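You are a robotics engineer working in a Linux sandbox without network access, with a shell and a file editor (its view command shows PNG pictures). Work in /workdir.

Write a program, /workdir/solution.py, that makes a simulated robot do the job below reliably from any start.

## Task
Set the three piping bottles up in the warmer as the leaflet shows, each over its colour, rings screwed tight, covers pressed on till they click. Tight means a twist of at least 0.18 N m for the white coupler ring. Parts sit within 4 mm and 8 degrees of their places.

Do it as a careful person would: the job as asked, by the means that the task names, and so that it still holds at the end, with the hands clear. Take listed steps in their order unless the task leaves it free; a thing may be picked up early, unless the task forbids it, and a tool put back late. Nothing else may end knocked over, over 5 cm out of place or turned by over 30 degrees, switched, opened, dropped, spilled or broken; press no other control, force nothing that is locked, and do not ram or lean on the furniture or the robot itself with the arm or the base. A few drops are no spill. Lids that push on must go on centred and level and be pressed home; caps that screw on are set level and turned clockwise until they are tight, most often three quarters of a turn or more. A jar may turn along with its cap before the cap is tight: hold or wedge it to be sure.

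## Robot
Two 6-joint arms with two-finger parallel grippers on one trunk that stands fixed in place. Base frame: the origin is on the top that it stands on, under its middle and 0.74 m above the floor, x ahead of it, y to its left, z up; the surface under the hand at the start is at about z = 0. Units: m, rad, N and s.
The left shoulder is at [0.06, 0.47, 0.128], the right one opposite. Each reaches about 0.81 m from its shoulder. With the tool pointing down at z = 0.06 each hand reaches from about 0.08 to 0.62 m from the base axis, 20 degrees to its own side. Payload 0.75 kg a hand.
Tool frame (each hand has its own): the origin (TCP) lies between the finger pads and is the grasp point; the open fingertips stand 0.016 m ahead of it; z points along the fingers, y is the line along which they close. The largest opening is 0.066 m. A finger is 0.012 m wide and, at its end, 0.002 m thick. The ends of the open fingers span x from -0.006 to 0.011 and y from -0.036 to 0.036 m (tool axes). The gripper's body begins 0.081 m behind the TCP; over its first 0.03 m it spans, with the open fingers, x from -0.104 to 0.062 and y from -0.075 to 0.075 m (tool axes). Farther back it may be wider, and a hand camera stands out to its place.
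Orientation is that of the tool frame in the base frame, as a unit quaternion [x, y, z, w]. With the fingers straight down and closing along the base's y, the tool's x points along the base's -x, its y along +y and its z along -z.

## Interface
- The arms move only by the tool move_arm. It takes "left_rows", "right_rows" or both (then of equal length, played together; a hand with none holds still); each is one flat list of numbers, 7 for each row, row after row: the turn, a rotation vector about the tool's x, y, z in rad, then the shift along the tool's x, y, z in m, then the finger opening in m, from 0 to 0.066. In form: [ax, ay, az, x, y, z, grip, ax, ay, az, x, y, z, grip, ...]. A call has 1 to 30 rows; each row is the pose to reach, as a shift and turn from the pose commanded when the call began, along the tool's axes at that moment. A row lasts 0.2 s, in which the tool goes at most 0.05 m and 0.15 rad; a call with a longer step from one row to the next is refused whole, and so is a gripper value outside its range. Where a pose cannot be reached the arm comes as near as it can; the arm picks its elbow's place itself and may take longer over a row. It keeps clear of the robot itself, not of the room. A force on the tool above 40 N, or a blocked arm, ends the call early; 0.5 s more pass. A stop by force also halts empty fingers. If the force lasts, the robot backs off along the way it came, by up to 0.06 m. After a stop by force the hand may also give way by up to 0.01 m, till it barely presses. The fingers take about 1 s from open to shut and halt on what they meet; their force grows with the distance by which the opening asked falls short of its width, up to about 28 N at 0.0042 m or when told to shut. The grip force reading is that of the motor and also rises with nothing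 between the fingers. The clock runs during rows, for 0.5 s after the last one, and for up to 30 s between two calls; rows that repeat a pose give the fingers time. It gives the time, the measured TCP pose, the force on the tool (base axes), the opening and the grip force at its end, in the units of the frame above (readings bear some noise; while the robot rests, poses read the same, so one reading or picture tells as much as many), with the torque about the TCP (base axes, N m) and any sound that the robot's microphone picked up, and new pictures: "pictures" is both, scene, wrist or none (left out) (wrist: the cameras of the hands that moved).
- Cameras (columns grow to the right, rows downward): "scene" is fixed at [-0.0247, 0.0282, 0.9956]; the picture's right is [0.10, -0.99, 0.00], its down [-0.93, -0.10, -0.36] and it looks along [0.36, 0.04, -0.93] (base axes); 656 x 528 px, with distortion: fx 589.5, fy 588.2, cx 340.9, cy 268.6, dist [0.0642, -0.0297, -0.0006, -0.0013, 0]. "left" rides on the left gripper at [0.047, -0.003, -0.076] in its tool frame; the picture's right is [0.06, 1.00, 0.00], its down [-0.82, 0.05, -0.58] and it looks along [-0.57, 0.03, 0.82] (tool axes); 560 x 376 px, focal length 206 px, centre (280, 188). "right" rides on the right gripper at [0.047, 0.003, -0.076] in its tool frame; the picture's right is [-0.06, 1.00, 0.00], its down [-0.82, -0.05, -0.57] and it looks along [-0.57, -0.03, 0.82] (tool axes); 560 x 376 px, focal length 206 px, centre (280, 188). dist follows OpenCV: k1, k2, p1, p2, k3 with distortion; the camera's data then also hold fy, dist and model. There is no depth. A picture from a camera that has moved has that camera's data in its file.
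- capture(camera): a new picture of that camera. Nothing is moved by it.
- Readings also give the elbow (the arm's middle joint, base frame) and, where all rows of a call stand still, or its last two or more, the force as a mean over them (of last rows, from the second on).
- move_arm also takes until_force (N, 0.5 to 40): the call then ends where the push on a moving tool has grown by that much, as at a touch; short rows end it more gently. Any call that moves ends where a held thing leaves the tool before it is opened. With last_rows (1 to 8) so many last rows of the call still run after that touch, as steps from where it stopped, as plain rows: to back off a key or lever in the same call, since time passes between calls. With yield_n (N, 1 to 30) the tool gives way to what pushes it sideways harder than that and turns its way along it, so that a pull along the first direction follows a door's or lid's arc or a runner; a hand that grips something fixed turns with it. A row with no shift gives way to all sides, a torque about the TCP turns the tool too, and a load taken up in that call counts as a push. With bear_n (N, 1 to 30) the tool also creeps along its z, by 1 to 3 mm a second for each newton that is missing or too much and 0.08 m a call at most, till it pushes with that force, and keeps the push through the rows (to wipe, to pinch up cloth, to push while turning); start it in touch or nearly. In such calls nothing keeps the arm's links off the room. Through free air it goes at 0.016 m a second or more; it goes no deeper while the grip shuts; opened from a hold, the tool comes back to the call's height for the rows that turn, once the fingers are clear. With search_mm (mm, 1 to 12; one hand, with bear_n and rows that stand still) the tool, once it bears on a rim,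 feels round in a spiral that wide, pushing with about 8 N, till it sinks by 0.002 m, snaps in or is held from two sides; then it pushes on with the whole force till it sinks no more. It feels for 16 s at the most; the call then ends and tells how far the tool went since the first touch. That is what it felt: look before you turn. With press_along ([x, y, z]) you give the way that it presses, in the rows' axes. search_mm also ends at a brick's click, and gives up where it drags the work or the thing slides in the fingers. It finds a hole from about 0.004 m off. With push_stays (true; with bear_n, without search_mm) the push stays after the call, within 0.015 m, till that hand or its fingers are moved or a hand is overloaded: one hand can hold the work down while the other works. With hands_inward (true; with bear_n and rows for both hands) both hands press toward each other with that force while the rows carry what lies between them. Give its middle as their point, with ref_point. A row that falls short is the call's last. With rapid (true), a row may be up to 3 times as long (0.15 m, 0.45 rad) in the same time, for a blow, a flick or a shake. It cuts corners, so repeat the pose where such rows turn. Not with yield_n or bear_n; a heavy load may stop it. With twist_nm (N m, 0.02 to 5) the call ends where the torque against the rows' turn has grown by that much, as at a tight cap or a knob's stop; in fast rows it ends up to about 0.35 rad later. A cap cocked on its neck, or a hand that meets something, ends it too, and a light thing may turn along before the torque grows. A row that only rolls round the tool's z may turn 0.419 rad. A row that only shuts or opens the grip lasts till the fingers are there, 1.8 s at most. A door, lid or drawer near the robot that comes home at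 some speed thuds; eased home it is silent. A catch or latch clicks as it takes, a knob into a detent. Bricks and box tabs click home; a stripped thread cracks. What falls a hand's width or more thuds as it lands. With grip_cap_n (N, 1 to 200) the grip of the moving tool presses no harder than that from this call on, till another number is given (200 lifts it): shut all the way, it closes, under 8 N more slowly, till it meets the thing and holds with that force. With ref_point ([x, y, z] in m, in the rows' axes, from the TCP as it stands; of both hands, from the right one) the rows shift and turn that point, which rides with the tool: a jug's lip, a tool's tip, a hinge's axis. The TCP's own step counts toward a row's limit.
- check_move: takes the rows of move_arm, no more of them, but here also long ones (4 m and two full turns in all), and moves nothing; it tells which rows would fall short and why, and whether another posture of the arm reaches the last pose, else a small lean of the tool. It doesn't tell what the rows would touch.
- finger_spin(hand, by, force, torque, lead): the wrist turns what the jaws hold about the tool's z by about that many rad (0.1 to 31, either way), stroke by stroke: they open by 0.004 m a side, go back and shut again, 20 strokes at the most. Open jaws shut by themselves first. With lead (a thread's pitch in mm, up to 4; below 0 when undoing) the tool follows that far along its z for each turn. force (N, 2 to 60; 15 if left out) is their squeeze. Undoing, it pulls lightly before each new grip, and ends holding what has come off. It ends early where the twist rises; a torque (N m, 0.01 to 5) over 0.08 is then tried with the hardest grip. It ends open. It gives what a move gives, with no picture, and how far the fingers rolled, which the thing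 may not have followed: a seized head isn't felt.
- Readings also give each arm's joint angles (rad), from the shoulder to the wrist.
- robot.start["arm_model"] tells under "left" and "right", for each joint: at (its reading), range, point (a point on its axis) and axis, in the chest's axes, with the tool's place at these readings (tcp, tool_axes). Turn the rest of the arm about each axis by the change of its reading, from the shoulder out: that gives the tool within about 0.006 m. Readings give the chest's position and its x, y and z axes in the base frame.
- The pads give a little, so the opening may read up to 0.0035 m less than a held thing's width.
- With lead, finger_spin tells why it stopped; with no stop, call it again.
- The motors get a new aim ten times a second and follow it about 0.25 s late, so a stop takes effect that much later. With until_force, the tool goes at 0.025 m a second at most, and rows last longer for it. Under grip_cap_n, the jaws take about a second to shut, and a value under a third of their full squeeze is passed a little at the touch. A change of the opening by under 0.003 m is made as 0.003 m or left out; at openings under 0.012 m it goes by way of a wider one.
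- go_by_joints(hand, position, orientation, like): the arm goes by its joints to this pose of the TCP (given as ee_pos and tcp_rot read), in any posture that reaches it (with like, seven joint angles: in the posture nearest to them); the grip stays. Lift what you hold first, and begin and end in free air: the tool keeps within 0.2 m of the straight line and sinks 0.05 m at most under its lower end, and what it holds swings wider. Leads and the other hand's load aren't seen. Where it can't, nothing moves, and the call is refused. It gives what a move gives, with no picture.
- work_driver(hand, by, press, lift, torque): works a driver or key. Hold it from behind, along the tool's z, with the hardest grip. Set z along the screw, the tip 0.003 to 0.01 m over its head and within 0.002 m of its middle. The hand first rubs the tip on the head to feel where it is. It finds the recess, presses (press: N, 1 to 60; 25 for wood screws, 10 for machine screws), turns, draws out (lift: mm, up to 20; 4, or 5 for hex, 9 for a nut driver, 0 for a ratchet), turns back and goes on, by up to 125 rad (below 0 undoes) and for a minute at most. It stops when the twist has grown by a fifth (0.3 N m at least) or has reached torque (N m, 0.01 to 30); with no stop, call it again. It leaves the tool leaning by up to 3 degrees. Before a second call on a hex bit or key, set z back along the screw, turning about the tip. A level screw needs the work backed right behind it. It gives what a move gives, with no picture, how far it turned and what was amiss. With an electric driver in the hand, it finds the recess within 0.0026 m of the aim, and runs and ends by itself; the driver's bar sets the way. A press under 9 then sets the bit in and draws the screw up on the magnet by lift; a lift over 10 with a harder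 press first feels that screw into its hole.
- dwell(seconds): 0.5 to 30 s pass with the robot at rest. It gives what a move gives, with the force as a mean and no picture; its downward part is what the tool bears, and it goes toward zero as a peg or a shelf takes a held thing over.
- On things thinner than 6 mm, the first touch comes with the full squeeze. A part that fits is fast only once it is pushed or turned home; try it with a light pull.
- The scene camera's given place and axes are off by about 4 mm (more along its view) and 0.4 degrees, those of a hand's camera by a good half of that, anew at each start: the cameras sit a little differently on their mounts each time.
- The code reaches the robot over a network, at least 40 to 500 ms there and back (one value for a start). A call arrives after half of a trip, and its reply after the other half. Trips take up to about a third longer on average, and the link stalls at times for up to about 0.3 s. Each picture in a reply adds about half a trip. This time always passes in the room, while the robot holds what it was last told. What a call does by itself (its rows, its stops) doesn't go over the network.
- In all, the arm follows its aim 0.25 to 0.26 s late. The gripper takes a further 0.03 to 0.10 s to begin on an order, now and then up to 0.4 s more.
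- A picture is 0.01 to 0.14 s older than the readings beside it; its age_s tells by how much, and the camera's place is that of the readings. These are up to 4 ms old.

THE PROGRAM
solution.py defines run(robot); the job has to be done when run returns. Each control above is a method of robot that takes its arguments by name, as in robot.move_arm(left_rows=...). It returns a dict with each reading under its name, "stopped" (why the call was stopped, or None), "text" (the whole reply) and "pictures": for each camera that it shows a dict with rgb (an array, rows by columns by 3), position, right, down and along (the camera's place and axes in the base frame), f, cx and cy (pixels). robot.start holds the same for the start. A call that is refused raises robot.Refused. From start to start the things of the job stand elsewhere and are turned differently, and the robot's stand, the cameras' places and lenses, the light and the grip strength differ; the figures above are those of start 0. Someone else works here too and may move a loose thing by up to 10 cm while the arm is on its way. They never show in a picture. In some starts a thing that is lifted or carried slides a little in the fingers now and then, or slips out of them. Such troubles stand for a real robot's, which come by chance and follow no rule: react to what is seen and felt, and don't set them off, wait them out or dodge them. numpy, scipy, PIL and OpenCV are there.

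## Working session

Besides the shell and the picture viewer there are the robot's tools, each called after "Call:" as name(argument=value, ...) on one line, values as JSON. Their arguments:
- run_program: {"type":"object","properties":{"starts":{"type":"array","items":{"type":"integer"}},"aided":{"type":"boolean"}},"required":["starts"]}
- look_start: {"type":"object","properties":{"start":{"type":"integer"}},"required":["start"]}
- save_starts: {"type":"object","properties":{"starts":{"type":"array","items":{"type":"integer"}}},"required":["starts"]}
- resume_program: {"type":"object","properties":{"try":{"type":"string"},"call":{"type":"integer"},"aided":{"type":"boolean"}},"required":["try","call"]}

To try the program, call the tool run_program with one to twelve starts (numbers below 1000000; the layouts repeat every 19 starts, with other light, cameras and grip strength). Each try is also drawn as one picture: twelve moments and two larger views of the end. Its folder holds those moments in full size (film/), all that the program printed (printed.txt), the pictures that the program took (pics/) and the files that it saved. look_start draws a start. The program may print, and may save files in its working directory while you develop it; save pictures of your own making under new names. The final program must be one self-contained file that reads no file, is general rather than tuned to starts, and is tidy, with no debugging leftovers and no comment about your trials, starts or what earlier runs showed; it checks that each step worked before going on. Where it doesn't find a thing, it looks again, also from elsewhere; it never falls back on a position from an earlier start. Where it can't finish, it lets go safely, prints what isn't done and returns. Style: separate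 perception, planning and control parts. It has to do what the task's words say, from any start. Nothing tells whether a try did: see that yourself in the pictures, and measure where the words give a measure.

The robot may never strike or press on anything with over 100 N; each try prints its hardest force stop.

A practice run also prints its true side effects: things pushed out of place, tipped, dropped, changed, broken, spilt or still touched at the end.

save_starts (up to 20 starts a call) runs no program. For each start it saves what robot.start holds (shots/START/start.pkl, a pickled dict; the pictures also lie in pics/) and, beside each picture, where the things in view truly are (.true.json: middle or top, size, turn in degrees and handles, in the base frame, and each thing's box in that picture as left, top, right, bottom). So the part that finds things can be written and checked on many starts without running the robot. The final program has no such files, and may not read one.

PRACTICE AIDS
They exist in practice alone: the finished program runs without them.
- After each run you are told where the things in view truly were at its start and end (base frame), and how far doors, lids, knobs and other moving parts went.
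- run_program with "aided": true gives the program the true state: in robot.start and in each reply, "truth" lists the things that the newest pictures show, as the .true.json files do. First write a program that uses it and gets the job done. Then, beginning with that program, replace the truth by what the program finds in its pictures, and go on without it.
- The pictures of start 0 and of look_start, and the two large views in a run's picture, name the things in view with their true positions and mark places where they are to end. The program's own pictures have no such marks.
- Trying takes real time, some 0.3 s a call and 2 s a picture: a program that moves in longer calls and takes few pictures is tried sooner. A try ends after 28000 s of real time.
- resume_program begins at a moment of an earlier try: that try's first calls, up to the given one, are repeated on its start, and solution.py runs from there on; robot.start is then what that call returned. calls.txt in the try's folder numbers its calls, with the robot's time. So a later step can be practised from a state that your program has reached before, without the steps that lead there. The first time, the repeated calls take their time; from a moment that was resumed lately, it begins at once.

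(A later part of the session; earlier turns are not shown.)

```bash
cd /workdir && cat src/10_geometry.py src/20_shapes.py src/30_fitting.py
```

```text
import copy
import functools
import itertools
from dataclasses import dataclass, field

import cv2
import numpy as np
from scipy.spatial.transform import Rotation

# ----------------------------------------------------------------------------
# Geometry
# ----------------------------------------------------------------------------
X, Y, Z = np.eye(3)
TOOL_DOWN = np.diag([-1.0, 1.0, -1.0])


def unit(v):
    v = np.asarray(v, float)
    return v / np.maximum(np.linalg.norm(v, axis=-1, keepdims=True), 1e-12)


def length(v):
    return float(np.linalg.norm(v))


def wrap(angle, period=2 * np.pi):
    return (angle + period / 2) % period - period / 2


def rotation(vector):
    return cv2.Rodrigues(np.asarray(vector, float))[0]


def rotation_vector(matrix):
    return Rotation.from_matrix(matrix).as_rotvec()


def turn_between(a, b):
    """The least rotation that takes direction a to direction b."""
    axis = np.cross(a, b)
    return rotation(unit(axis) * np.arctan2(length(axis), np.dot(a, b)))


def heading(angle):
    return np.array([np.cos(angle), np.sin(angle), 0.0])


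def tool_axes(yaw, pitch=0.0, roll=0.0):
    """Fingers down, the camera facing `yaw`; pitch leans them forward, roll to the left."""
    return rotation(Z * yaw) @ rotation(X * roll) @ rotation(-Y * pitch) @ TOOL_DOWN


@dataclass(frozen=True)
class Pose:
    R: np.ndarray
    p: np.ndarray

    def __matmul__(self, other):
        return Pose(self.R @ other.R, self.R @ other.p + self.p)

    def __call__(self, points):
        return np.asarray(points, float) @ self.R.T + self.p

    @property
    def inverse(self):
        return Pose(self.R.T, -self.R.T @ self.p)

    @property
    def yaw(self):
        return float(np.arctan2(self.R[1, 0], self.R[0, 0]))

    def shifted(self, offset):
        return Pose(self.R, self.p + offset)

    def turned(self, vector, about=None):
        turn = rotation(vector)
        about = self.p if about is None else about
        return Pose(turn @ self.R, about + turn @ (self.p - about))

    def toward(self, other, share):
        turn = rotation_vector(other.R @ self.R.T)
        return Pose(rotation(turn * share) @ self.R, self.p + (other.p - self.p) * share)

    def gap_to(self, other):
        return length(other.p - self.p), length(rotation_vector(other.R @ self.R.T))


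UNMOVED = Pose(np.eye(3), np.zeros(3))


def upright(x, y, z=0.0, yaw=0.0):
    return Pose(rotation(Z * yaw), np.array([x, y, z], float))


def resting(shape, place, yaw, tilt):
    """The pose of a shape that rests with its middle over a place, its axis tilted toward `yaw`."""
    axes = rotation(Z * yaw) @ rotation(Y * tilt)
    return Pose(axes, place - heading(yaw) * np.sin(tilt) * shape.height / 2 - Z * (shape.hull @ axes[2]).min())


def plumb(pose):
    """Whether a pose's axis is about vertical, either way up."""
    return abs(pose.R[2, 2]) > 0.7


class Arm:
    """Kinematics of one arm. Its angles count about +z and +y of the arm stretched upward."""

    JOINTS = [0, 1, 3, 4, 5, 6]

    def __init__(self, start, side):
        model = start["arm_model"][side]
        at, points, axes, limits = (np.array(model[key], float)[self.JOINTS]
                                    for key in ("at", "point", "axis", "range"))
        mirror = np.sign(axes[0, 2])
        self.signs = np.array([mirror, 1, 1, mirror, 1, mirror])
        self.limits = np.sort(limits * self.signs[:, None], axis=1)
        self.shoulder = points[1] + start["chest position"]
        upper = points[2] - points[1]
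        self.upper = length(upper)
        self.crank = np.arccos(upper[2] / self.upper) * np.sign(
            upper @ heading(at[0] * mirror)) - at[1]
        self.fore = length(points[4] - points[2])
        self.hand = length(model["tcp"] - points[4])

    def angles(self, reading):
        return np.array(reading, float)[self.JOINTS] * self.signs

    def links(self, q):
        """Elbow, wrist and the tool's pose."""
        out, slope = heading(q[0]), q[1] + q[2]
        elbow = self.shoulder + self.upper * (
            out * np.sin(q[1] + self.crank) + Z * np.cos(q[1] + self.crank))
        wrist = elbow + self.fore * (out * np.sin(slope) + Z * np.cos(slope))
        axes = (rotation(Z * q[0]) @ rotation(Y * slope) @ rotation(Z * q[3])
                @ rotation(Y * q[4]) @ rotation(Z * q[5]))
        return elbow, wrist, Pose(axes, wrist + self.hand * axes[:, 2])

    def pose(self, q):
        return self.links(q)[2]

    def twists(self, q, point):
        """How a point that rides with the tool shifts and turns for each joint, a column each."""
        elbow, wrist, tool = self.links(q)
        across, fore = heading(q[0] + np.pi / 2), unit(wrist - elbow)
        axes = np.array([Z, across, across, fore, rotation(fore * q[3]) @ across, tool.R[:, 2]])
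        pivots = np.array([self.shoulder, self.shoulder, elbow, wrist, wrist, wrist])
        return np.hstack([np.cross(axes, point - pivots), axes]).T

    def solve(self, pose, spare=0.004):
        """The angles for a tool pose, elbow up and wrist bent down; None if out of reach."""
        v = pose.p - self.hand * pose.R[:, 2] - self.shoulder
        span = length(v)
        if not 0.17 < span < self.upper + self.fore - spare:
            return None
        swing = np.arctan2(v[1], v[0])
        bend = np.arccos((span ** 2 - self.upper ** 2 - self.fore ** 2)
                         / (2 * self.upper * self.fore))
        lean = np.arccos(v[2] / span) - np.arctan2(
            self.fore * np.sin(bend), self.upper + self.fore * np.cos(bend))
        rest = rotation(-Y * (lean + bend)) @ rotation(-Z * swing) @ pose.R
        q = np.array([swing, lean - self.crank, bend + self.crank,
                      np.arctan2(rest[1, 2], rest[0, 2]), np.arccos(np.clip(rest[2, 2], -1, 1)),
                      np.arctan2(rest[2, 1], -rest[2, 0])])
        inside = (q > self.limits[:, 0] + 0.03) & (q < self.limits[:, 1] - 0.03)
        return q if inside.all() and q[4] > 0.15 else None


# ----------------------------------------------------------------------------
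# Shapes of the things and of the fingers
# ----------------------------------------------------------------------------
# What a colour does across an edge, going outward: lightness, blueness, greenness.
ANY = (0.0, 0.0, 0.0)
OFF_DARK = (1.0, 0.0, 0.0)
OFF_LIGHT = (-1.0, 0.0, 0.0)
OFF_WHITE = (-0.7, -0.7, 0.0)
OFF_STEEL = (0.0, -1.0, 0.0)
OFF_BLACK = (0.85, -0.5, 0.0)


def edge(points, tangents, outward, change):
    """Outline samples, one to a row: point, tangent, outward direction, colour change."""
    points = np.atleast_2d(points)
    return np.hstack([np.broadcast_to(np.asarray(part, float), points.shape)
                      for part in (points, tangents, outward, change)])


def straight_edge(a, b, outward, change, spacing, trim=0.0):
    a, b = np.asarray(a, float), np.asarray(b, float)
    span = length(b - a)
    count = max(2, int((span - 2 * trim) / spacing))
    shares = (trim + (np.arange(count) + 0.5) / count * (span - 2 * trim)) / span
    return edge(a + shares[:, None] * (b - a), unit(b - a), outward, change)


def circle(centre, radius, change, spacing):
    turn = np.linspace(0, 2 * np.pi, max(12, int(2 * np.pi * radius / spacing)), endpoint=False)
    out = np.c_[np.cos(turn), np.sin(turn), 0 * turn]
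    return edge(centre + out * radius, np.cross(Z, out), out, change)


def box_distance(points, centre, half):
    over = np.abs(points - centre) - half
    return np.linalg.norm(np.maximum(over, 0), axis=-1) + np.minimum(over.max(-1), 0)


def box_corners(centre, half):
    return np.array(list(itertools.product((-1, 1), repeat=3))) * half + centre


def box_outline(eye, centre, half, rounding, change, spacing, creases=False):
    """The silhouette of a box with rounded edges, with the creases of its top if asked."""
    centre, core = np.asarray(centre, float), np.asarray(half) - rounding
    axes, parts = np.eye(3), []
    for along, (i, j) in enumerate(((1, 2), (0, 2), (0, 1))):
        for si, sj in itertools.product((-1, 1), repeat=2):
            corner = centre + si * core[i] * axes[i] + sj * core[j] * axes[j]
            sight = eye - corner
            facing = int(si * sight[i] > rounding) + int(sj * sight[j] > rounding)
            if facing == 0 or (facing == 2 and not (creases and along != 2)):
                continue
            side = unit(np.cross(axes[along], sight))
            side *= np.sign(side @ (si * axes[i] + sj * axes[j])) or 1
            middle, reach = corner + rounding * side, core[along] * axes[along]
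            parts.append(straight_edge(middle - reach, middle + reach, side,
                                       change if facing == 1 else ANY, spacing, spacing / 2))
    return parts


@dataclass(frozen=True)
class Turned:
    """A body of revolution about z, given by (radius, height) pairs from its foot up."""
    profile: tuple
    rims: tuple
    flanks: tuple
    bore: tuple = (0.0, 0.0, 0.0)
    spacing: float = 0.0015

    @property
    def height(self):
        return self.profile[-1][1]

    @property
    def radius(self):
        return max(r for r, _ in self.profile)

    def hull(self):
        ring = np.exp(2j * np.pi * np.arange(16) / 16)
        return np.array([(r * c.real, r * c.imag, z) for r, z in self.profile for c in ring])

    def distance(self, points):
        r, z = np.hypot(points[..., 0], points[..., 1]), points[..., 2]
        radii, heights = np.array(self.profile).T
        side = r - np.interp(z, heights, radii)
        end = np.maximum(heights[0] - z, z - heights[-1])
        return np.hypot(np.maximum(side, 0), np.maximum(end, 0)) + np.minimum(np.maximum(side, end), 0)

    def hides(self, points):
        radius, low, high = self.bore
        hollow = ((np.hypot(points[..., 0], points[..., 1]) < radius + 2e-4)
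                  & (points[..., 2] > low) & (points[..., 2] < high))
        return (self.distance(points) < -2e-4) & ~hollow

    def outline(self, eye):
        parts = [circle(Z * z, r, change, self.spacing) for r, z, change in self.rims]
        for (r0, z0), (r1, z1), change in self.flanks:
            grazing = (r0 + (r1 - r0) / (z1 - z0) * (eye[2] - z0)) / np.hypot(eye[0], eye[1])
            if abs(grazing) < 0.95:
                for sign in (-1, 1):
                    out = heading(np.arctan2(eye[1], eye[0]) + sign * np.arccos(grazing))
                    parts.append(straight_edge(out * r0 + Z * z0, out * r1 + Z * z1, out,
                                               change, self.spacing))
        return np.vstack(parts)


RING = Turned(profile=((0.0185, 0.0), (0.0185, 0.016)),
              rims=((0.0185, 0.016, OFF_LIGHT), (0.0098, 0.016, OFF_DARK),
                    (0.0185, 0.0, OFF_WHITE), (0.0135, 0.0, OFF_DARK)),
              flanks=(((0.0185, 0.0), (0.0185, 0.016), OFF_WHITE),),
              bore=(0.0098, -1.0, 1.0))
TIP = Turned(profile=((0.009, 0.0), (0.009, 0.006), (0.0127, 0.006), (0.0127, 0.0075),
                      (0.0093, 0.0075), (0.0093, 0.018), (0.0067, 0.018), (0.0024, 0.041)),
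             rims=((0.0127, 0.0075, OFF_STEEL), (0.0093, 0.018, OFF_STEEL), (0.0024, 0.041, OFF_STEEL),
                   (0.009, 0.001, ANY)),
             flanks=(((0.0067, 0.018), (0.0024, 0.041), ANY), ((0.0093, 0.0075), (0.0093, 0.018), ANY),
                     ((0.009, 0.001), (0.009, 0.006), ANY)),
             spacing=0.001)
COVER = Turned(profile=((0.0098, 0.0), (0.0098, 0.022), (0.0078, 0.026)),
               rims=((0.0098, 0.0, OFF_BLACK), (0.0078, 0.026, OFF_BLACK)),
               flanks=(((0.0098, 0.0), (0.0098, 0.022), OFF_BLACK),
                       ((0.0098, 0.022), (0.0078, 0.026), OFF_BLACK)),
               spacing=0.001)
NECK = Turned(profile=((0.0129, 0.073), (0.0129, 0.092)),
              rims=((0.0129, 0.092, OFF_WHITE), (0.0098, 0.092, OFF_DARK),
                    (0.0129, 0.073, ANY), (0.0098, 0.073, ANY)),
              flanks=(((0.0129, 0.075), (0.0129, 0.092), ANY),),
              bore=(0.0098, 0.0, 1.0))


class BottleShape:
    """A square bottle with rounded edges and a round neck."""
    centre, half, rounding = np.array([0, 0, 0.0365]), np.array([0.02, 0.02, 0.0365]), 0.005
    height, radius = NECK.height, 0.026
    hull = np.vstack([box_corners(centre, half - (0.003, 0.003, 0)), box_corners(centre, half - (0.003, 0, 0.003)),
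                      box_corners(centre, half - (0, 0.003, 0.003)), NECK.hull])

    def distance(self, points):
        body = box_distance(points, self.centre, self.half - self.rounding) - self.rounding
        return np.minimum(body, NECK.distance(points))

    def hides(self, points):
        body = box_distance(points, self.centre, self.half - self.rounding) - self.rounding
        return (body < -3e-4) | NECK.hides(points)

    def outline(self, eye):
        return np.vstack(box_outline(eye, self.centre, self.half, self.rounding, ANY, 0.002)
                         + [NECK.outline(eye)])


class WarmerShape:
    """A box with three square sockets along x; the colour labels are on its -y side."""
    centre, half = np.array([0, 0, 0.023]), np.array([0.12, 0.042, 0.023])
    height, radius = 0.046, 0.127
    pitch, socket, floor = 0.075, 0.021, 0.014
    hull = box_corners(centre, half)

    def distance(self, points):
        return box_distance(points, self.centre, self.half)

    def hides(self, points):
        across = np.abs(points[..., 0] - self.pitch * np.round(points[..., 0] / self.pitch).clip(-1, 1))
        hollow = (np.maximum(across, np.abs(points[..., 1])) < self.socket + 3e-4) & (
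            points[..., 2] > self.floor - 3e-4)
        return (self.distance(points) < -3e-4) & ~hollow

    def outline(self, eye):
        parts = box_outline(eye, self.centre, self.half, 0.0, OFF_BLACK, 0.004, creases=True)
        for slot, out in itertools.product((-1, 0, 1), (X, Y, -X, -Y)):
            middle = X * slot * self.pitch + Z * self.height + out * self.socket
            reach = np.cross(Z, out) * self.socket
            parts.append(straight_edge(middle - reach, middle + reach, out, ANY, 0.003, 0.002))
        return np.vstack(parts)


class BlockShape:
    """The wooden nozzle block, with three holes along x."""
    centre, half = np.array([0, 0, 0.007]), np.array([0.075, 0.022, 0.007])
    height, radius, pitch = 0.014, 0.078, 0.05
    hull = box_corners(centre, half)

    def distance(self, points):
        return box_distance(points, self.centre, self.half)

    def hides(self, points):
        return self.distance(points) < -3e-4

    def outline(self, eye):
        holes = [circle(X * k * self.pitch + Z * self.height, 0.009, OFF_DARK, 0.002) for k in (-1, 0, 1)]
        return np.vstack(box_outline(eye, self.centre, self.half, 0.0, ANY, 0.004) + holes)


class LeafletShape:
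    """A card that leans back on its stand; its printed side looks along -y."""
    width, depth, height, radius, lean = 0.42, 0.193, 0.265, 0.235, 0.5
< truncated lines 366-409 >
... -0.026:-0.08:-0.01]
        stations = (-0.075, -0.05, -0.033, 0.016)
        x_low, x_high, y_low, y_high = (np.interp(z, stations, values) for values in (
            (-0.02, -0.025, -0.019, -0.004), (0.027, 0.027, 0.018, 0.009),
            (0.007, 0.006, 0.005, 0.0), (0.035, 0.028, 0.024, 0.002)))
        x_middle = (x_low + x_high) / 2
        points = np.vstack([np.c_[x, y, z] for x in (x_low, x_middle, x_high) for y in (y_low, y_high)])
        return np.vstack([self.corners(points, side) for side in (-1, 1)])

    def hides(self, points):
        return np.zeros(points.shape[:-1], bool)

    def outline(self, eye):
        parts = []
        for side in (-1, 1):
            near, far, end, root, far_root = self.corners(
                (self.TIP_NEAR, self.TIP_FAR, self.BACK_END, self.BACK_ROOT, self.FAR_ROOT), side)
            parts += [straight_edge(near, far, -side * Y, OFF_DARK, 0.0006, 0.001),
                      straight_edge(end, end + 0.85 * (root - end), X, OFF_DARK, 0.0015, 0.002),
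                      straight_edge(far, far + 0.9 * (far_root - far), -X, OFF_DARK, 0.002, 0.002)]
        return np.vstack(parts)


@functools.cache
def finger_skin(gap):
    return Fingers(gap).skin()


def gripper_body():
    """Points over the gripper's body and the camera brackets, in the tool frame."""
    x, y = np.linspace(-0.104, 0.062, 9), np.linspace(-0.075, 0.075, 8)
    face = np.array(list(itertools.product(x, y)))
    rim = face[np.isin(face[:, 0], x[[0, -1]]) | np.isin(face[:, 1], y[[0, -1]])]
    return np.vstack([np.c_[layer, np.full(len(layer), z)]
                      for layer, z in ((face, -0.081), (rim, -0.111), (rim * 0.85, -0.145))])


GRIPPER_BODY = gripper_body()


class Assembly:
    """Some placed shapes as one. Parts meet many backgrounds there, so any edge of theirs will do."""

    def __init__(self, members, frame):
        self.members = [(shape, frame.inverse @ pose) for shape, pose in members]

    def hides(self, points):
        return np.any([shape.hides(pose.inverse(points)) for shape, pose in self.members], axis=0)

    def outline(self, eye):
        parts = []
        for shape, pose in self.members:
            point, tangent, outward, change = np.hsplit(shape.outline(pose.inverse(eye)), 4)
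            parts.append(edge(pose(point), tangent @ pose.R.T, outward @ pose.R.T,
                              change if shape is WARMER else ANY))
        return np.vstack(parts)


LOOSE, DOUBTFUL, SET, FAST = "loose", "not seated", "not fastened", "fast"


@dataclass(eq=False)
class Thing:
    kind: str
    shape: object
    pose: Pose
    colour: str = ""
    state: str = LOOSE

    @property
    def centre(self):
        return self.pose(Z * self.shape.height / 2)

    @property
    def name(self):
        return f"{self.colour} {self.kind}".strip()


def distance_to(points, things):
    """Each point's distance from the nearest of some things; exact only where it is small."""
    least = np.full(points.shape[:-1], 0.1)
    low, high = points.reshape(-1, 3).min(0), points.reshape(-1, 3).max(0)
    for thing in things:
        hull = thing.pose(thing.shape.hull)
        if (hull.min(0) < high + 0.06).all() and (hull.max(0) > low - 0.06).all():
            least = np.minimum(least, thing.shape.distance(thing.pose.inverse(points)))
    return least


# ----------------------------------------------------------------------------
# Perception: pictures, and fitting a shape's outline to their edges
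# ----------------------------------------------------------------------------
COLOUR_AXES = np.array([[1 / 3, 1 / 3, 1 / 3], [-1, 0, 1], [-0.5, 1, -0.5]])


def tones(rgb):
    """Lightness, blueness and greenness on a log scale; shade changes the first alone."""
    return np.log(np.maximum(rgb, 0) + 10) @ COLOUR_AXES.T


class Picture:
    """A picture with its camera; a hand's picture also keeps the arm's readings."""

    def __init__(self, data, side=None, reading=None, gap=None):
        self.side, self.reading, self.gap = side, reading, gap
        self.rgb = np.asarray(data["rgb"], np.uint8)
        self.smooth = cv2.GaussianBlur(self.rgb.astype(np.float32), (0, 0), 0.6)
        axes = np.array([data["right"], data["down"], data["along"]], float).T
        self.pose = Pose(Rotation.from_matrix(axes).as_matrix(), np.array(data["position"], float))
        self.focal = np.array([data["f"], data.get("fy", data["f"])], float)
        self.middle = np.array([data["cx"], data["cy"]], float) - 0.5
        self.lens = np.array(data.get("dist", np.zeros(5)), float)
        self.hidden = np.zeros(self.rgb.shape[:2], np.uint8)

    def scale(self, points):
        """Pixels to the metre at some points."""
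        return self.focal[0] / np.linalg.norm(points - self.pose.p, axis=-1)

    def unmasked(self):
        twin = copy.copy(self)
        twin.hidden = np.zeros_like(self.hidden)
        return twin

    def distort(self, xy):
        if not self.lens.any():
            return xy
        k1, k2, p1, p2, k3 = self.lens
        x, y = xy[..., 0], xy[..., 1]
        rr = np.minimum(x * x + y * y, 1.2)
        radial = 1 + rr * (k1 + rr * (k2 + rr * k3))
        return np.stack([x * radial + 2 * p1 * x * y + p2 * (rr + 2 * x * x),
                         y * radial + p1 * (rr + 2 * y * y) + 2 * p2 * x * y], -1)

    def project(self, points):
        local = self.pose.inverse(points)
        return self.distort(local[..., :2] / np.maximum(local[..., 2:], 0.004)) * self.focal + self.middle

    def ray(self, pixels):
        seen = (np.asarray(pixels, float) - self.middle) / self.focal
        xy = seen
        for _ in range(5):
            xy = xy + seen - self.distort(xy)
        return np.concatenate([xy, np.ones_like(xy[..., :1])], -1) @ self.pose.R.T

    def at_height(self, pixels, z):
        ray = self.ray(pixels)
        return self.pose.p + ray * (z - self.pose.p[2]) / np.minimum(ray[..., 2:], -1e-3)

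    def silhouette(self, points, grow=0):
        """The mask of the convex hull of some points, as far as it is in front of the camera."""
        mask, depth = np.zeros_like(self.hidden), self.pose.inverse(points)[:, 2] - 0.01
        front, back = points[depth > 0], points[depth <= 0]
        if len(front):
            shares = depth[depth > 0, None] / (depth[depth > 0, None] - depth[depth <= 0])
            cuts = front[:, None] + shares[..., None] * (back - front[:, None])
            pixels = self.project(np.vstack([front, cuts.reshape(-1, 3)]))
            corners = cv2.convexHull((pixels * 8).round().astype(np.int32))
            cv2.fillConvexPoly(mask, corners, 1, shift=3)
            if grow:
                cv2.polylines(mask, [corners], True, 1, 2 * grow + 1, shift=3)
        return mask

    def shows(self, pixels, border=3):
        rows, columns = self.hidden.shape
        u, v = pixels[..., 0].round().astype(int), pixels[..., 1].round().astype(int)
        inside = (u >= border) & (u < columns - border) & (v >= border) & (v < rows - border)
        return inside & (self.hidden[v.clip(0, rows - 1), u.clip(0, columns - 1)] == 0)

    def sample(self, pixels, image=None):
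        pixels = np.asarray(pixels, np.float32).reshape(-1, pixels.shape[-2], 2) if pixels.ndim != 3 \
            else pixels.astype(np.float32)
        return cv2.remap(self.smooth if image is None else image, pixels[..., 0], pixels[..., 1],
                         cv2.INTER_LINEAR, borderMode=cv2.BORDER_REPLICATE)

    def against_wood(self):
        """The picture's three tones less those of the wooden top around each pixel."""
        shade = tones(self.smooth).astype(np.float32)
        small = cv2.resize(shade, None, fx=0.25, fy=0.25, interpolation=cv2.INTER_AREA)
        pixels = np.indices(small.shape[:2])[::-1].transpose(1, 2, 0) * 4 + 1.5
        ground, shown = self.at_height(pixels, 0), self.shows(pixels, 0)
        top = shown & (np.abs(ground[..., 0] - 0.32) < 0.3) & (np.abs(ground[..., 1]) < 0.55)
        samples = small[top if top.sum() > 50 else shown]
        wood = np.median(samples[samples[:, 1] <= np.median(samples[:, 1])], axis=0)
        for spread, tolerance in ((20, 0.22), (6, 0.15)):
            alike = np.exp(-0.5 * (((small - wood)[..., 1:] / (tolerance, 0.06)) ** 2).sum(-1)) * shown
            wood = ((cv2.GaussianBlur(small * alike[..., None], (0, 0), spread) + 0.02 * wood)
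                    / (cv2.GaussianBlur(alike, (0, 0), spread)[..., None] + 0.02))
        shade -= cv2.resize(wood.astype(np.float32), shade.shape[1::-1])
        return shade.transpose(2, 0, 1).astype(np.float16)


@dataclass
class Outline:
    """The samples of a shape's outline that a picture should show."""
    points: np.ndarray
    pixels: np.ndarray
    normals: np.ndarray
    changes: np.ndarray


def visible_outline(picture, shape, pose, others=()):
    samples = shape.outline(pose.inverse(picture.pose.p))
    points = pose(samples[:, :3])
    pixels = picture.project(points)
    keep = np.zeros(len(points), bool)
    keep[np.unique((pixels / 1.4).round() @ (1, 1e4), return_index=True)[1]] = True
    keep &= picture.shows(pixels) & (picture.pose.inverse(points)[:, 2] > 0.01)
    samples, points, pixels = samples[keep], points[keep], pixels[keep]
    steps = np.r_[0.001, np.arange(0.002, 0.02, 0.002), np.arange(0.02, 0.17, 0.005)]
    sight = points[:, None] + unit(picture.pose.p - points)[:, None] * steps[:, None]
    keep = np.ones(len(points), bool)
    for body, place in [(shape, pose), *others]:
        keep &= ~body.hides(place.inverse(sight)).any(1)
    samples, points, pixels = samples[keep], points[keep], pixels[keep]
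    tangents = unit(picture.project(points + 1e-4 * samples[:, 3:6] @ pose.R.T) - pixels)
    normals = tangents[:, ::-1] * (1, -1)
    outward = picture.project(points + 1e-4 * samples[:, 6:9] @ pose.R.T) - pixels
    normals *= np.where((normals * outward).sum(1) < 0, -1, 1)[:, None]
    return Outline(samples[:, :3], pixels, normals, samples[:, 9:])


def edge_evidence(step, changes):
    """How well colour steps (samples by places by 3) agree with the expected changes: 0 to 1."""
    known = changes.any(1)[:, None]
    size = np.where(known, np.maximum((step * changes[:, None]).sum(-1), 0), np.linalg.norm(step, axis=-1))
    return size ** 2 / (size ** 2 + 0.14 ** 2)


def edges_near(picture, outline, reach):
    """The edges along each sample's normal: their offsets in pixels, and their evidence."""
    offsets = np.arange(-reach - 1.5, reach + 1.6, 0.5)
    line = outline.pixels[:, None] + offsets[:, None] * outline.normals[:, None]
    beside = (outline.normals[:, ::-1] * (1, -1))[:, None]
    colours = sum(picture.sample(line + k * beside) for k in (-1, 0, 1)) / 3
    slope = np.linalg.norm(colours[:, 2:] - colours[:, :-2], axis=-1)
    before, peak, after = slope[:, 1:-3], slope[:, 2:-2], slope[:, 3:-1]
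    crest = (peak > before) & (peak >= after)
    fine = 0.25 * (before - after) / np.minimum(before - 2 * peak + after, -1e-6)
    shade = tones(colours)
    evidence = edge_evidence(shade[:, 6:] - shade[:, :-6], outline.changes)
    return offsets[3:-3] + fine * crest, evidence * crest * picture.shows(line[:, 3:-3], 1)


@dataclass
class Fit:
    pose: Pose
    score: float
    count: int
    information: np.ndarray = None


def fit_shape(picture, shape, guess, slack, reach=6.0, others=(), pivot=None, axes=None, start=None):
    """Moves a shape till its outline lies on the picture's edges.

    slack: how far the guess may be off, as three shifts along and three turns about `axes`,
    the turns taken about `pivot`. The score is the share of the outline that found its edge.
    """
    axes = np.eye(3) if axes is None else axes
    pivot = guess.p if pivot is None else pivot
    slack = np.maximum(np.asarray(slack, float), 1e-6)
    pose, fit = start or guess, Fit(guess, 0.0, 0)
    for band in [reach / 2 ** k for k in range(6) if reach / 2 ** k > 2] + [2.0, 2.0]:
        outline = visible_outline(picture, shape, pose, others)
        if len(outline.points) < 8:
            return Fit(guess, 0.0, 0)
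        offsets, evidence = edges_near(picture, outline, np.ceil(band * 1.3))
        for width in (band / 2, band / 2, band / 3, band / 4):
            points = pose(outline.points)
            pixels = picture.project(points)
            here = ((pixels - outline.pixels) * outline.normals).sum(1)
            weights = evidence * np.exp(-0.5 * ((offsets - here[:, None]) / width) ** 2)
            mass = weights.sum(1)
            miss = (weights * offsets).sum(1) / (mass + 1e-9) - here
            trust = mass / (mass + 0.25) / width ** 2 / 3
            centre = (pose @ guess.inverse)(pivot)
            gradient = np.stack([((picture.project(points + 1e-4 * axis) - pixels) * outline.normals).sum(1)
                                 for axis in np.eye(3)], 1) / 1e-4
            jacobian = np.hstack([gradient @ axes, np.cross(points - centre, gradient) @ axes])
            moved = np.r_[(centre - pivot) @ axes, rotation_vector(pose.R @ guess.R.T) @ axes]
            information = jacobian.T @ (jacobian * trust[:, None])
            step = np.linalg.solve(information + np.diag(slack ** -2),
                                   jacobian.T @ (trust * miss) - moved / slack ** 2)
            pose = pose.turned(axes @ step[3:], centre).shifted(axes @ step[:3])
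        near = np.abs(offsets - here[:, None]) < 1.2
        fit = Fit(pose, float((evidence * near).max(1).mean()), len(points), information)
    return fit


def best_shift(picture, shape, pose, radius, others=()):
    """The picture shift, up to `radius` pixels, that best lays an outline on edges, and its score."""
    outline = visible_outline(picture, shape, pose, others)
    if len(outline.points) < 8:
        return np.zeros(2), 0.0
    chosen = slice(None, None, max(1, len(outline.points) // 90))
    pixels, normals, changes = outline.pixels[chosen], outline.normals[chosen], outline.changes[chosen]
    stride = max(1.5, radius / 14)
    steps = np.arange(-radius, radius + 0.1, stride)
    shifts = np.array(list(itertools.product(steps, steps)))
    shifts = shifts[np.linalg.norm(shifts, axis=1) <= radius]
    image = tones(cv2.GaussianBlur(picture.rgb.astype(np.float32), (0, 0), stride / 2)).astype(np.float32)
    places = pixels[:, None] + shifts
    across = normals[:, None] * stride
    beside = across[..., ::-1] * (1, -1)
    step = picture.sample(places + across, image) - picture.sample(places - across, image)
    drift = picture.sample(places + beside, image) - picture.sample(places - beside, image)
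    straight = np.clip(1 - np.linalg.norm(drift, axis=-1) / (np.linalg.norm(step, axis=-1) + 1e-6), 0, 1)
    shown = picture.shows(places)
    scores = np.where(shown, edge_evidence(step / 2, changes) * straight, 0.15).mean(0)
    best = np.argmax(scores * (1 - 0.15 * (shifts ** 2).sum(1) / radius ** 2))
    return shifts[best], float(scores[best])
```

```bash
cd /workdir && sed -n 195,250p src/20_shapes.py; cat src/40_calibration.py src/50_finding.py src/55_search.py
```

```text
class LeafletShape:
    """A card that leans back on its stand; its printed side looks along -y."""
    width, depth, height, radius, lean = 0.42, 0.193, 0.265, 0.235, 0.5
    hull = np.array([(x, y, z) for x in (-0.21, 0.21) for y, z in ((-0.0965, 0), (0.0965, 0), (0.048, 0.265))])

    def distance(self, points):
        face = points[..., 2] * np.sin(self.lean) - (points[..., 1] + self.depth / 2) * np.cos(self.lean)
        return np.maximum(face, box_distance(points, Z * self.height / 2,
                                             np.array([self.width, self.depth, self.height]) / 2))

    def hides(self, points):
        return self.distance(points) < -3e-4

    def outline(self, eye):
        left_foot, _, left_top, right_foot, _, right_top = self.hull
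        return np.vstack([straight_edge(a, b, out, OFF_WHITE, 0.006) for a, b, out in (
            (left_foot, right_foot, -Z), (left_foot, left_top, -X), (right_foot, right_top, X))])


BOTTLE, WARMER, BLOCK, LEAFLET = BottleShape(), WarmerShape(), BlockShape(), LeafletShape()
CAMERA_POST = Turned(profile=((0.055, 0.0), (0.055, 0.03), (0.025, 0.035), (0.025, 0.7)), rims=(), flanks=())
ARM_FOOT = Turned(profile=((0.11, 0.0), (0.11, 0.025), (0.065, 0.03), (0.065, 0.17)), rims=(), flanks=())


class Fingers:
    """The fingers in the tool frame. The corners are those of the +y finger with the jaws shut."""
    TIP_NEAR, TIP_FAR = (0.0083, 0.0, 0.016), (-0.002, 0.0, 0.016)
    BACK_END, BACK_ROOT = (0.0083, 0.0017, 0.016), (0.0175, 0.0236, -0.033)
    FAR_ROOT = (-0.025, 0.006, -0.051)
    BLADE = (TIP_NEAR, TIP_FAR, BACK_END, BACK_ROOT, FAR_ROOT, (0.0185, 0.0057, -0.0376),
             (-0.0206, 0.007, -0.059), (0.018, 0.007, -0.058))
    KNUCKLE = ((0.027, 0.0058, -0.044), (0.027, 0.027, -0.044), (0.026, 0.027, -0.055),
               (0.018, 0.035, -0.06), (0.018, 0.035, -0.075), (-0.015, 0.007, -0.075),
               (-0.0206, 0.007, -0.059), (0.0185, 0.0057, -0.0376), (0.018, 0.027, -0.038))

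    def __init__(self, gap):
        self.gap = gap

    def corners(self, corners, side):
        return (np.array(corners) + Y * self.gap / 2) * (1, side, 1)

    def hulls(self):
        return [self.corners(part, side) for part in (self.BLADE, self.KNUCKLE) for side in (-1, 1)]

    def skin(self):
        """Points all over both fingers."""
        z = np.r_[0.016:-0.02:-0.005, -0.026:-0.08:-0.01]
        stations = (-0.075, -0.05, -0.033, 0.016)
        x_low, x_high, y_low, y_high = (np.interp(z, stations, values) for values in (
            (-0.02, -0.025, -0.019, -0.004), (0.027, 0.027, 0.018, 0.009),
            (0.007, 0.006, 0.005, 0.0), (0.035, 0.028, 0.024, 0.002)))
        x_middle = (x_low + x_high) / 2
        points = np.vstack([np.c_[x, y, z] for x in (x_low, x_middle, x_high) for y in (y_low, y_high)])
        return np.vstack([self.corners(points, side) for side in (-1, 1)])


# ----------------------------------------------------------------------------
# Perception: calibrating the arms and their cameras on the fingers and the warmer
# ----------------------------------------------------------------------------
SIDES = ("left", "right")


def read_pose(reply, side):
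    return Pose(Rotation.from_quat(reply[side + "_tcp_rot"]).as_matrix(),
                np.array(reply[side + "_ee_pos"], float))


def free_twists(axes, pivot, point):
    """How a point shifts and turns for shifts along, and turns about, three axes through a pivot."""
    return np.block([[axes, np.cross(axes.T, point - pivot).T], [np.zeros((3, 3)), axes]])


@dataclass
class Sighting:
    """Where a hand's picture shows the fingers or the warmer, in the camera's frame."""
    side: str
    reading: np.ndarray
    of_fingers: bool
    seen: Pose
    weight: np.ndarray


class Calibration:
    """Each arm's joint offsets and camera mount, and the warmer's place, by robust least squares."""

    OFFSET_SPREAD = (0.015, 0.008, 0.008, 0.04, 0.03, 0.03)
    MOUNT_SPREAD = (0.0025, 0.0025, 0.0025, 0.005, 0.005, 0.005)
    SPREAD = np.array((OFFSET_SPREAD + MOUNT_SPREAD) * 2 + (1.0, 1.0, 3.0))
    NOISE = np.diag(np.array([0.0005] * 3 + [0.002] * 3) ** 2)
    OFFSETS = {"left": slice(0, 6), "right": slice(12, 18)}
    MOUNTS = {"left": slice(6, 12), "right": slice(18, 24)}
    PLACE = slice(24, 27)

    def __init__(self, start):
        self.arms = {side: Arm(start, side) for side in SIDES}
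        self.given = {side: read_pose(start, side).inverse @ Picture(start["pictures"][side]).pose
                      for side in SIDES}
        self.scene = Picture(start["pictures"]["scene"]).pose
        self.state = np.zeros(27)
        self.information = np.diag(self.SPREAD ** -2)
        self.sightings = []

    def offsets(self, side):
        return self.state[self.OFFSETS[side]]

    def mount(self, side):
        """The camera's pose in the tool frame."""
        change = self.state[self.MOUNTS[side]]
        return self.given[side].turned(change[3:]).shifted(change[:3])

    def tool(self, picture):
        return self.arms[picture.side].pose(picture.reading + self.offsets(picture.side))

    def place(self, picture):
        """Gives a picture its camera's pose."""
        picture.pose = self.tool(picture) @ self.mount(picture.side) if picture.side else self.scene
        return picture

    @property
    def warmer(self):
        x, y, yaw = self.state[self.PLACE]
        return upright(x, y, 0, yaw)

    @warmer.setter
    def warmer(self, pose):
        self.state[self.PLACE] = *pose.p[:2], pose.yaw

    def jacobian(self, side, q, of_fingers=False):
        """How the miss between a sighting and what is expected shrinks with each unknown."""
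        tool = self.arms[side].pose(q)
        point = tool.p if of_fingers else self.warmer.p
        jacobian = np.zeros((6, 27))
        jacobian[:, self.MOUNTS[side]] = -free_twists(tool.R, tool(self.mount(side).p), point)
        if not of_fingers:
            jacobian[:, self.OFFSETS[side]] = -self.arms[side].twists(q, point)
            jacobian[[0, 1, 5], self.PLACE] = np.eye(3)
        return jacobian

    def note(self, picture, of_fingers, fit):
        weight = np.linalg.solve(np.eye(6) + fit.information @ self.NOISE, fit.information)
        seen = picture.pose.inverse @ fit.pose
        self.sightings.append(Sighting(picture.side, picture.reading, of_fingers, seen, weight))

    def solve(self):
        for tolerance in (1e4, 1e3, 100, 30, 12, 12, 12):
            self.information = np.diag(self.SPREAD ** -2)
            pull = -self.information @ self.state
            for sighting in self.sightings:
                side = sighting.side
                q = sighting.reading + self.offsets(side)
                tool = self.arms[side].pose(q)
                seen = tool @ self.mount(side) @ sighting.seen
                expected = tool if sighting.of_fingers else self.warmer
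                miss = np.r_[seen.p - expected.p, rotation_vector(seen.R @ expected.R.T)]
                weight = sighting.weight / (1 + miss @ sighting.weight @ miss / tolerance)
                jacobian = self.jacobian(side, q, sighting.of_fingers)
                self.information = self.information + jacobian.T @ weight @ jacobian
                pull += jacobian.T @ weight @ miss
                sighting.miss = miss, miss @ sighting.weight @ miss  #dev
            self.state = self.state + np.linalg.solve(self.information, pull)

    def see_fingers(self, picture):
        tool, camera = self.tool(picture), picture.pose.p
        fit = fit_shape(picture.unmasked(), Fingers(picture.gap), tool, [0.003] * 3 + [0.006] * 3,
                        reach=10, pivot=camera)
        if fit.score > 0.6:
            shift = free_twists(np.eye(3), tool.p, camera)
            fit.information = shift.T @ fit.information @ shift
            self.note(picture, True, fit)

    def see_warmer(self, picture, things, radius):
        """Looks for the warmer within `radius` pixels of where it is expected."""
        guess = self.warmer
        others = occluders(picture, Thing("warmer", WARMER, guess), things)
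        pixel = picture.project(guess(WARMER.centre))
        shift = best_shift(picture, WARMER, guess, radius, others)[0]
        aim = turn_between(unit(picture.ray(pixel)), unit(picture.ray(pixel + shift)))
        fit = fit_shape(picture, WARMER, guess.turned(rotation_vector(aim), picture.pose.p),
                        [0.01] * 3 + [0.06] * 3, reach=8 if radius > 10 else 4, others=others)
        if fit.score > 0.6 and fit.count > 50:
            self.note(picture, False, fit)

    def align_scene(self, picture, things):
        """Shifts the scene camera so that it sees the warmer where the hands do."""
        warmer = Thing("warmer", WARMER, self.warmer)
        fit = measure(picture, warmer, things, 0.03)
        if fit.score > 0.6:
            self.scene = self.scene.shifted(warmer.centre - fit.pose(WARMER.centre))

    def count(self, side):
        return sum(sighting.side == side and not sighting.of_fingers for sighting in self.sightings)


# ----------------------------------------------------------------------------
# Perception: measuring a thing that is about where it is expected
# ----------------------------------------------------------------------------
def occluders(picture, thing, things):
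    """The shapes that may stand between the camera and a thing."""
    sight = np.linspace(thing.centre, picture.pose.p, 40)
    return [(other.shape, other.pose) for other in things if other is not thing
            and other.shape.distance(other.pose.inverse(sight)).min() < thing.shape.radius + 0.02]


def measure(picture, thing, things, search, lift=0.0015, tilt=0.008, spin=0.1):
    """Fits a thing that may lie `search` metres from its pose, on the same level."""
    others, centre = occluders(picture, thing, things), thing.centre
    pixel = picture.project(centre)
    scale = picture.focal[0] / length(centre - picture.pose.p)
    shift = best_shift(picture, thing.shape, thing.pose, max(3.0, search * scale), others)[0]
    start = thing.pose.shifted(picture.at_height(pixel + shift, centre[2]) - centre)
    return fit_shape(picture, thing.shape, start, (0.004, 0.004, lift, tilt, tilt, spin),
                     reach=min(8.0, 3.0 + 0.0015 * scale), others=others, pivot=start(Z * thing.shape.height / 2))


def register(picture, shape, pose, pivot, radius, slack, others=()):
    """Fits a shape that may show up to `radius` metres beside its pose, across the line of sight."""
    pixel, scale = picture.project(pivot), picture.scale(pivot)
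    shift = best_shift(picture, shape, pose, max(3.0, radius * scale), others)[0]
    offset = unit(picture.ray(pixel + shift)) - unit(picture.ray(pixel))
    offset *= length(pivot - picture.pose.p)
    return fit_shape(picture, shape, pose.shifted(offset), slack, reach=min(8.0, 3.0 + 0.0015 * scale),
                     others=others, pivot=pivot + offset)


class Track:
    """The middle of a resting thing, from the sight lines of pictures taken on the way to it."""

    def __init__(self, middle):
        self.information = np.diag(np.array([0.02, 0.02, 0.0025]) ** -2)
        self.middle = middle

    def add(self, camera, seen):
        along = np.outer(*[unit(seen - camera)] * 2)
        weight = (np.eye(3) - along) / 0.0004 ** 2 + along / (0.025 * length(seen - camera)) ** 2
        self.information = np.linalg.inv(np.linalg.inv(self.information) + np.eye(3) * 0.0004 ** 2) + weight
        self.middle = self.middle + np.linalg.solve(self.information, weight @ (seen - self.middle))


def measure_held(picture, shape, tool, hold, pad, slide, swing, swings=(0.0,)):
    """Fits a part between the fingers, where it can slide along the pads and swing between them."""
    guess, pivot = tool @ hold, tool(pad)
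    fits = [fit_shape(picture, shape, guess, (slide, 0.0004, slide, 0.01, swing, 0.01), reach=3 + slide * 2500,
                      pivot=pivot, axes=tool.R, start=guess.turned(tool.R[:, 1] * angle, pivot)) for angle in swings]
    return max(fits, key=lambda fit: fit.score)


# ----------------------------------------------------------------------------
# Perception: searching the table for things
# ----------------------------------------------------------------------------
COLOURS = ("orange", "green", "purple")
CELL = 0.003
TABLE = np.stack(np.meshgrid(np.arange(-0.09, 0.84, CELL), np.arange(-0.66, 0.66, CELL), [0.0],
                             indexing="ij"), -1)[:, :, 0]
# A material is a band in each of the three tones, counted from the wood's: out, in, in, out.
WHATEVER, PLAIN = (-9, -8, 8, 9), (-0.25, -0.15, 0.09, 0.19)
GREY, WOODEN = (0.10, 0.28, 8, 9), (-0.35, -0.23, 0.13, 0.25)
MATERIALS = {"wood": ((-0.6, -0.4, 8, 9), WOODEN, PLAIN),
             "hole": ((-9, -8, -0.35, -0.12), WOODEN, PLAIN),
             "white": ((0.0, 0.3, 8, 9), GREY, PLAIN),
             "paper": ((-0.25, 0.0, 8, 9), GREY, PLAIN),
             "steel": ((-0.7, -0.35, 8, 9), GREY, PLAIN),
             "black": ((-9, -8, -0.36, -0.12), GREY, PLAIN),
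             "orange": (WHATEVER, (-9, -8, -0.5, -0.28), WHATEVER),
             "green": (WHATEVER, WHATEVER, (0.12, 0.24, 8, 9)),
             "purple": (WHATEVER, WHATEVER, (-9, -8, -0.29, -0.17))}


def made_of(picture, material):
    """How much each pixel looks like a material, from 0 to 1."""
    return np.prod([np.interp(tone, band, (0, 1, 1, 0))
                    for tone, band in zip(picture.against_wood, MATERIALS[material])], axis=0, dtype=np.float32)


def disc(radius):
    return lambda x, y: np.hypot(x, y) - radius


def slab(half_x, half_y, shift=0.0):
    return lambda x, y: np.maximum(np.abs(x) - half_x, np.abs(y - shift) - half_y)


@dataclass(frozen=True)
class Look:
    """How a kind of thing shows from above at some level: a patch of material and a margin without it."""
    shape: object
    material: str
    level: float
    patch: object
    margin: object
    yaws: tuple = (0.0,)
    finest: float = 380.0
    gain: float = 1.0

    def kernel(self, yaw):
        half = int((self.shape.radius + 0.04) / CELL)
        x, y = (np.indices((2 * half + 1,) * 2) - half) * CELL
        x, y = x * np.cos(yaw) + y * np.sin(yaw), y * np.cos(yaw) - x * np.sin(yaw)
        patch = self.patch(x, y) < 0
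        margin = (self.margin(x, y) < 0) & (self.patch(x, y) > 0.004)
        return (patch / patch.sum() - margin / margin.sum()).astype(np.float32)


HALF_TURN = tuple(np.radians(np.arange(-180, 0, 7.5)))
LOOKS = {
    "leaflet": Look(LEAFLET, "paper", 0.0, slab(0.21, 0.009, -0.0875), slab(0.245, 0.018, -0.0965),
                    tuple(np.radians(np.arange(-132, -47, 3))), 200.0),
    "warmer": Look(WARMER, "black", 0.035, slab(0.12, 0.042), slab(0.145, 0.067), HALF_TURN, 200.0),
    "block": Look(BLOCK, "hole", 0.014, lambda x, y: disc(0.008)(np.minimum(np.abs(x), np.abs(np.abs(x) - 0.05)), y),
                  slab(0.075, 0.02), HALF_TURN),
    "bottle": Look(BOTTLE, "", 0.04, disc(0.02), disc(0.055), finest=250.0, gain=1.6),
    "ring": Look(RING, "white", 0.012, disc(0.018), disc(0.034)),
    "cover": Look(COVER, "black", 0.01, disc(0.011), disc(0.028)),
    "tip": Look(TIP, "steel", 0.008, disc(0.011), disc(0.028)),
}


# The tilts from the vertical, in degrees, at which a part can come to rest; the usual one is the first.
RESTS = {"bottle": (0, 90), "tip": (0, 106.5), "ring": (0, 90, 180), "cover": (90, 0, 180)}


def resting_poses(kind, place, yaw=0.0, rests=1, step=20):
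    """The poses of a thing at a place, in the first so many of its ways to rest."""
    poses = []
    for tilt in RESTS.get(kind, (0,))[:rests]:
        yaws = range(0, 360, step) if tilt % 180 else range(0, 90, step // 2) if kind == "bottle" else None
        poses += [resting(LOOKS[kind].shape, place, turn, np.radians(tilt))
                  for turn in (np.radians(yaws) if yaws else [yaw])]
    return poses


def unobstructed(picture, things):
    """Which pixels show neither the fingers nor a known thing."""
    covered = picture.hidden.copy()
    for thing in things:
        covered |= picture.silhouette(thing.pose(thing.shape.hull), int(0.003 * picture.scale(thing.centre)))
    return covered == 0


def spots(picture, look, material, free, floor, count):
    """The places and yaws at which the free part of a picture best matches a look, with the match."""
    points = TABLE + Z * (floor + look.level)
    pixels = picture.project(points)
    shown = picture.shows(pixels) & (picture.scale(points) > look.finest)
    view = picture.sample(pixels, made_of(picture, material) * free)
    view = np.where(shown, view, 0.25).astype(np.float32)
    matches = np.array([cv2.filter2D(view, -1, look.kernel(yaw)) for yaw in look.yaws])
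    best, found = matches.max(0) * look.gain, []
    for _ in range(count):
        i, j = np.unravel_index(best.argmax(), best.shape)
        if best[i, j] < 0.3:
            break
        found.append((TABLE[i, j] + Z * floor, look.yaws[matches[:, i, j].argmax()], min(1.0, best[i, j])))
        cv2.circle(best, (int(j), int(i)), int((look.shape.radius + 0.012) / CELL), 0, -1)
    return found


def likeness(picture, thing):
    """The share of a thing's silhouette that is of its material."""
    inside = (picture.silhouette(thing.pose(thing.shape.hull)) > 0) & (picture.hidden == 0)
    values = made_of(picture, thing.colour or LOOKS[thing.kind].material)[inside]
    return values.mean() if len(values) > 10 else 0.0


def examine(picture, kind, colour, place, yaw, things, fallen):
    """Fits a thing, in the best of its resting poses, to what a picture shows at a place."""
    spin = 0.001 if kind in ("ring", "tip") and not fallen else 0.15
    options = [Thing(kind, LOOKS[kind].shape, pose, colour) 
               for pose in resting_poses(kind, place, yaw, 3 if fallen else 1)]
    others, radius = occluders(picture, options[0], things), max(3.0, 0.008 * picture.scale(place))
    options.sort(key=lambda thing: -best_shift(picture, thing.shape, thing.pose, radius, others)[1])
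    fit = max((measure(picture, thing, things, 0.01, spin=spin) for thing in options[:3]), key=lambda f: f.score)
    return Thing(kind, LOOKS[kind].shape, fit.pose, colour), fit.score


@dataclass
class Find:
    thing: Thing
    quality: float
    picture: Picture


def search(pictures, kind, things, count=1, colour="", fallen=False, floor=0.0, tolerance=0.026):
    """Up to `count` things of a kind, besides those known, that the pictures agree on; best first."""
    look, finds = LOOKS[kind], []
    free = {picture: unobstructed(picture, things) for picture in pictures}
    for picture in pictures:
        for place, yaw, match in spots(picture, look, colour or look.material, free[picture], floor, count + 2):
            if distance_to(place[None] + Z * look.level, things)[0] > 0.004:
                thing, score = examine(picture, kind, colour, place, yaw, things, fallen)
                finds.append(Find(thing, match * score, picture))
    finds = sorted((find for find in finds if find.quality > 0.2),
                   key=lambda find: -find.quality ** 2 * find.picture.scale(find.thing.centre))
    ranked = []
    while finds:
        thing = finds[0].thing
        alike = [length(find.thing.centre - thing.centre) < tolerance for find in finds]
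        hits = {find.picture: find.quality for find in list(itertools.compress(finds, alike))[::-1]}
        finds = [find for find, same in zip(finds, alike) if not same]
        misses = sum(in_plain_view(picture, free[picture], thing) for picture in pictures if picture not in hits)
        support = sum(quality - 0.15 for quality in hits.values()) - 0.12 * misses
        thing.debug = (round(support, 2), len(hits), misses, round(max(hits.values()), 2))  #dev
        if support > 0.15 and max(hits.values()) > 0.33:
            ranked.append((support, thing))
    return [thing for _, thing in sorted(ranked, key=lambda pair: -pair[0])[:count]]


def in_plain_view(picture, free, thing):
    pixels = picture.project(thing.pose(thing.shape.hull))
    if not picture.shows(pixels).all() or picture.scale(thing.centre) < 1.1 * LOOKS[thing.kind].finest:
        return False
    return bool(free[tuple(pixels.round().astype(int).T[::-1])].all())


def bare(picture, thing):
    """Whether a picture shows nothing but wood where a thing should be."""
    hull, scale = thing.pose(thing.shape.hull), picture.scale(thing.centre)
    if scale < LOOKS[thing.kind].finest or not picture.shows(picture.project(hull)).all():
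        return False
    other = 1 - made_of(picture, "wood")[picture.silhouette(hull, int(0.005 * scale)) > 0]
    return other.sum() < 0.2 * picture.silhouette(hull).sum()


def read_labels(pictures, warmer, things):
    """The warmer's pose with its labels on the -y side and their colours along x; None if unclear."""
    label = np.array([(x, -WARMER.half[1], z) for x in np.linspace(-0.018, 0.018, 9) for z in np.linspace(0.02, 0.04, 6)])
    readings = []
    for pose in (warmer.pose, warmer.pose.turned(Z * np.pi)):
        seen = np.zeros((3, len(COLOURS)))
        for picture, slot in itertools.product(pictures, range(3)):
            points = pose(label + X * (slot - 1) * WARMER.pitch)
            pixels = picture.project(points)
            facing = -unit(picture.pose.p - points.mean(0)) @ pose.R[:, 1]
            if facing > 0.15 and picture.shows(pixels).all():
                free = unobstructed(picture, [thing for thing in things if thing.kind == "bottle"])
                shares = np.array([picture.sample(pixels, made_of(picture, colour) * free).mean()
                                   for colour in COLOURS])
                seen[slot] += facing * picture.scale(points[0]) / 500 * shares
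        for order in itertools.permutations(range(3)):
            readings.append((np.sqrt(seen[range(3), order]).sum(), pose, [COLOURS[k] for k in order]))
    readings.sort(key=lambda reading: -reading[0])
    read_labels.debug = [round(r[0], 2) for r in readings[:3]]  #dev
    return readings[0][1:] if readings[0][0] > readings[1][0] + 0.4 else None
```

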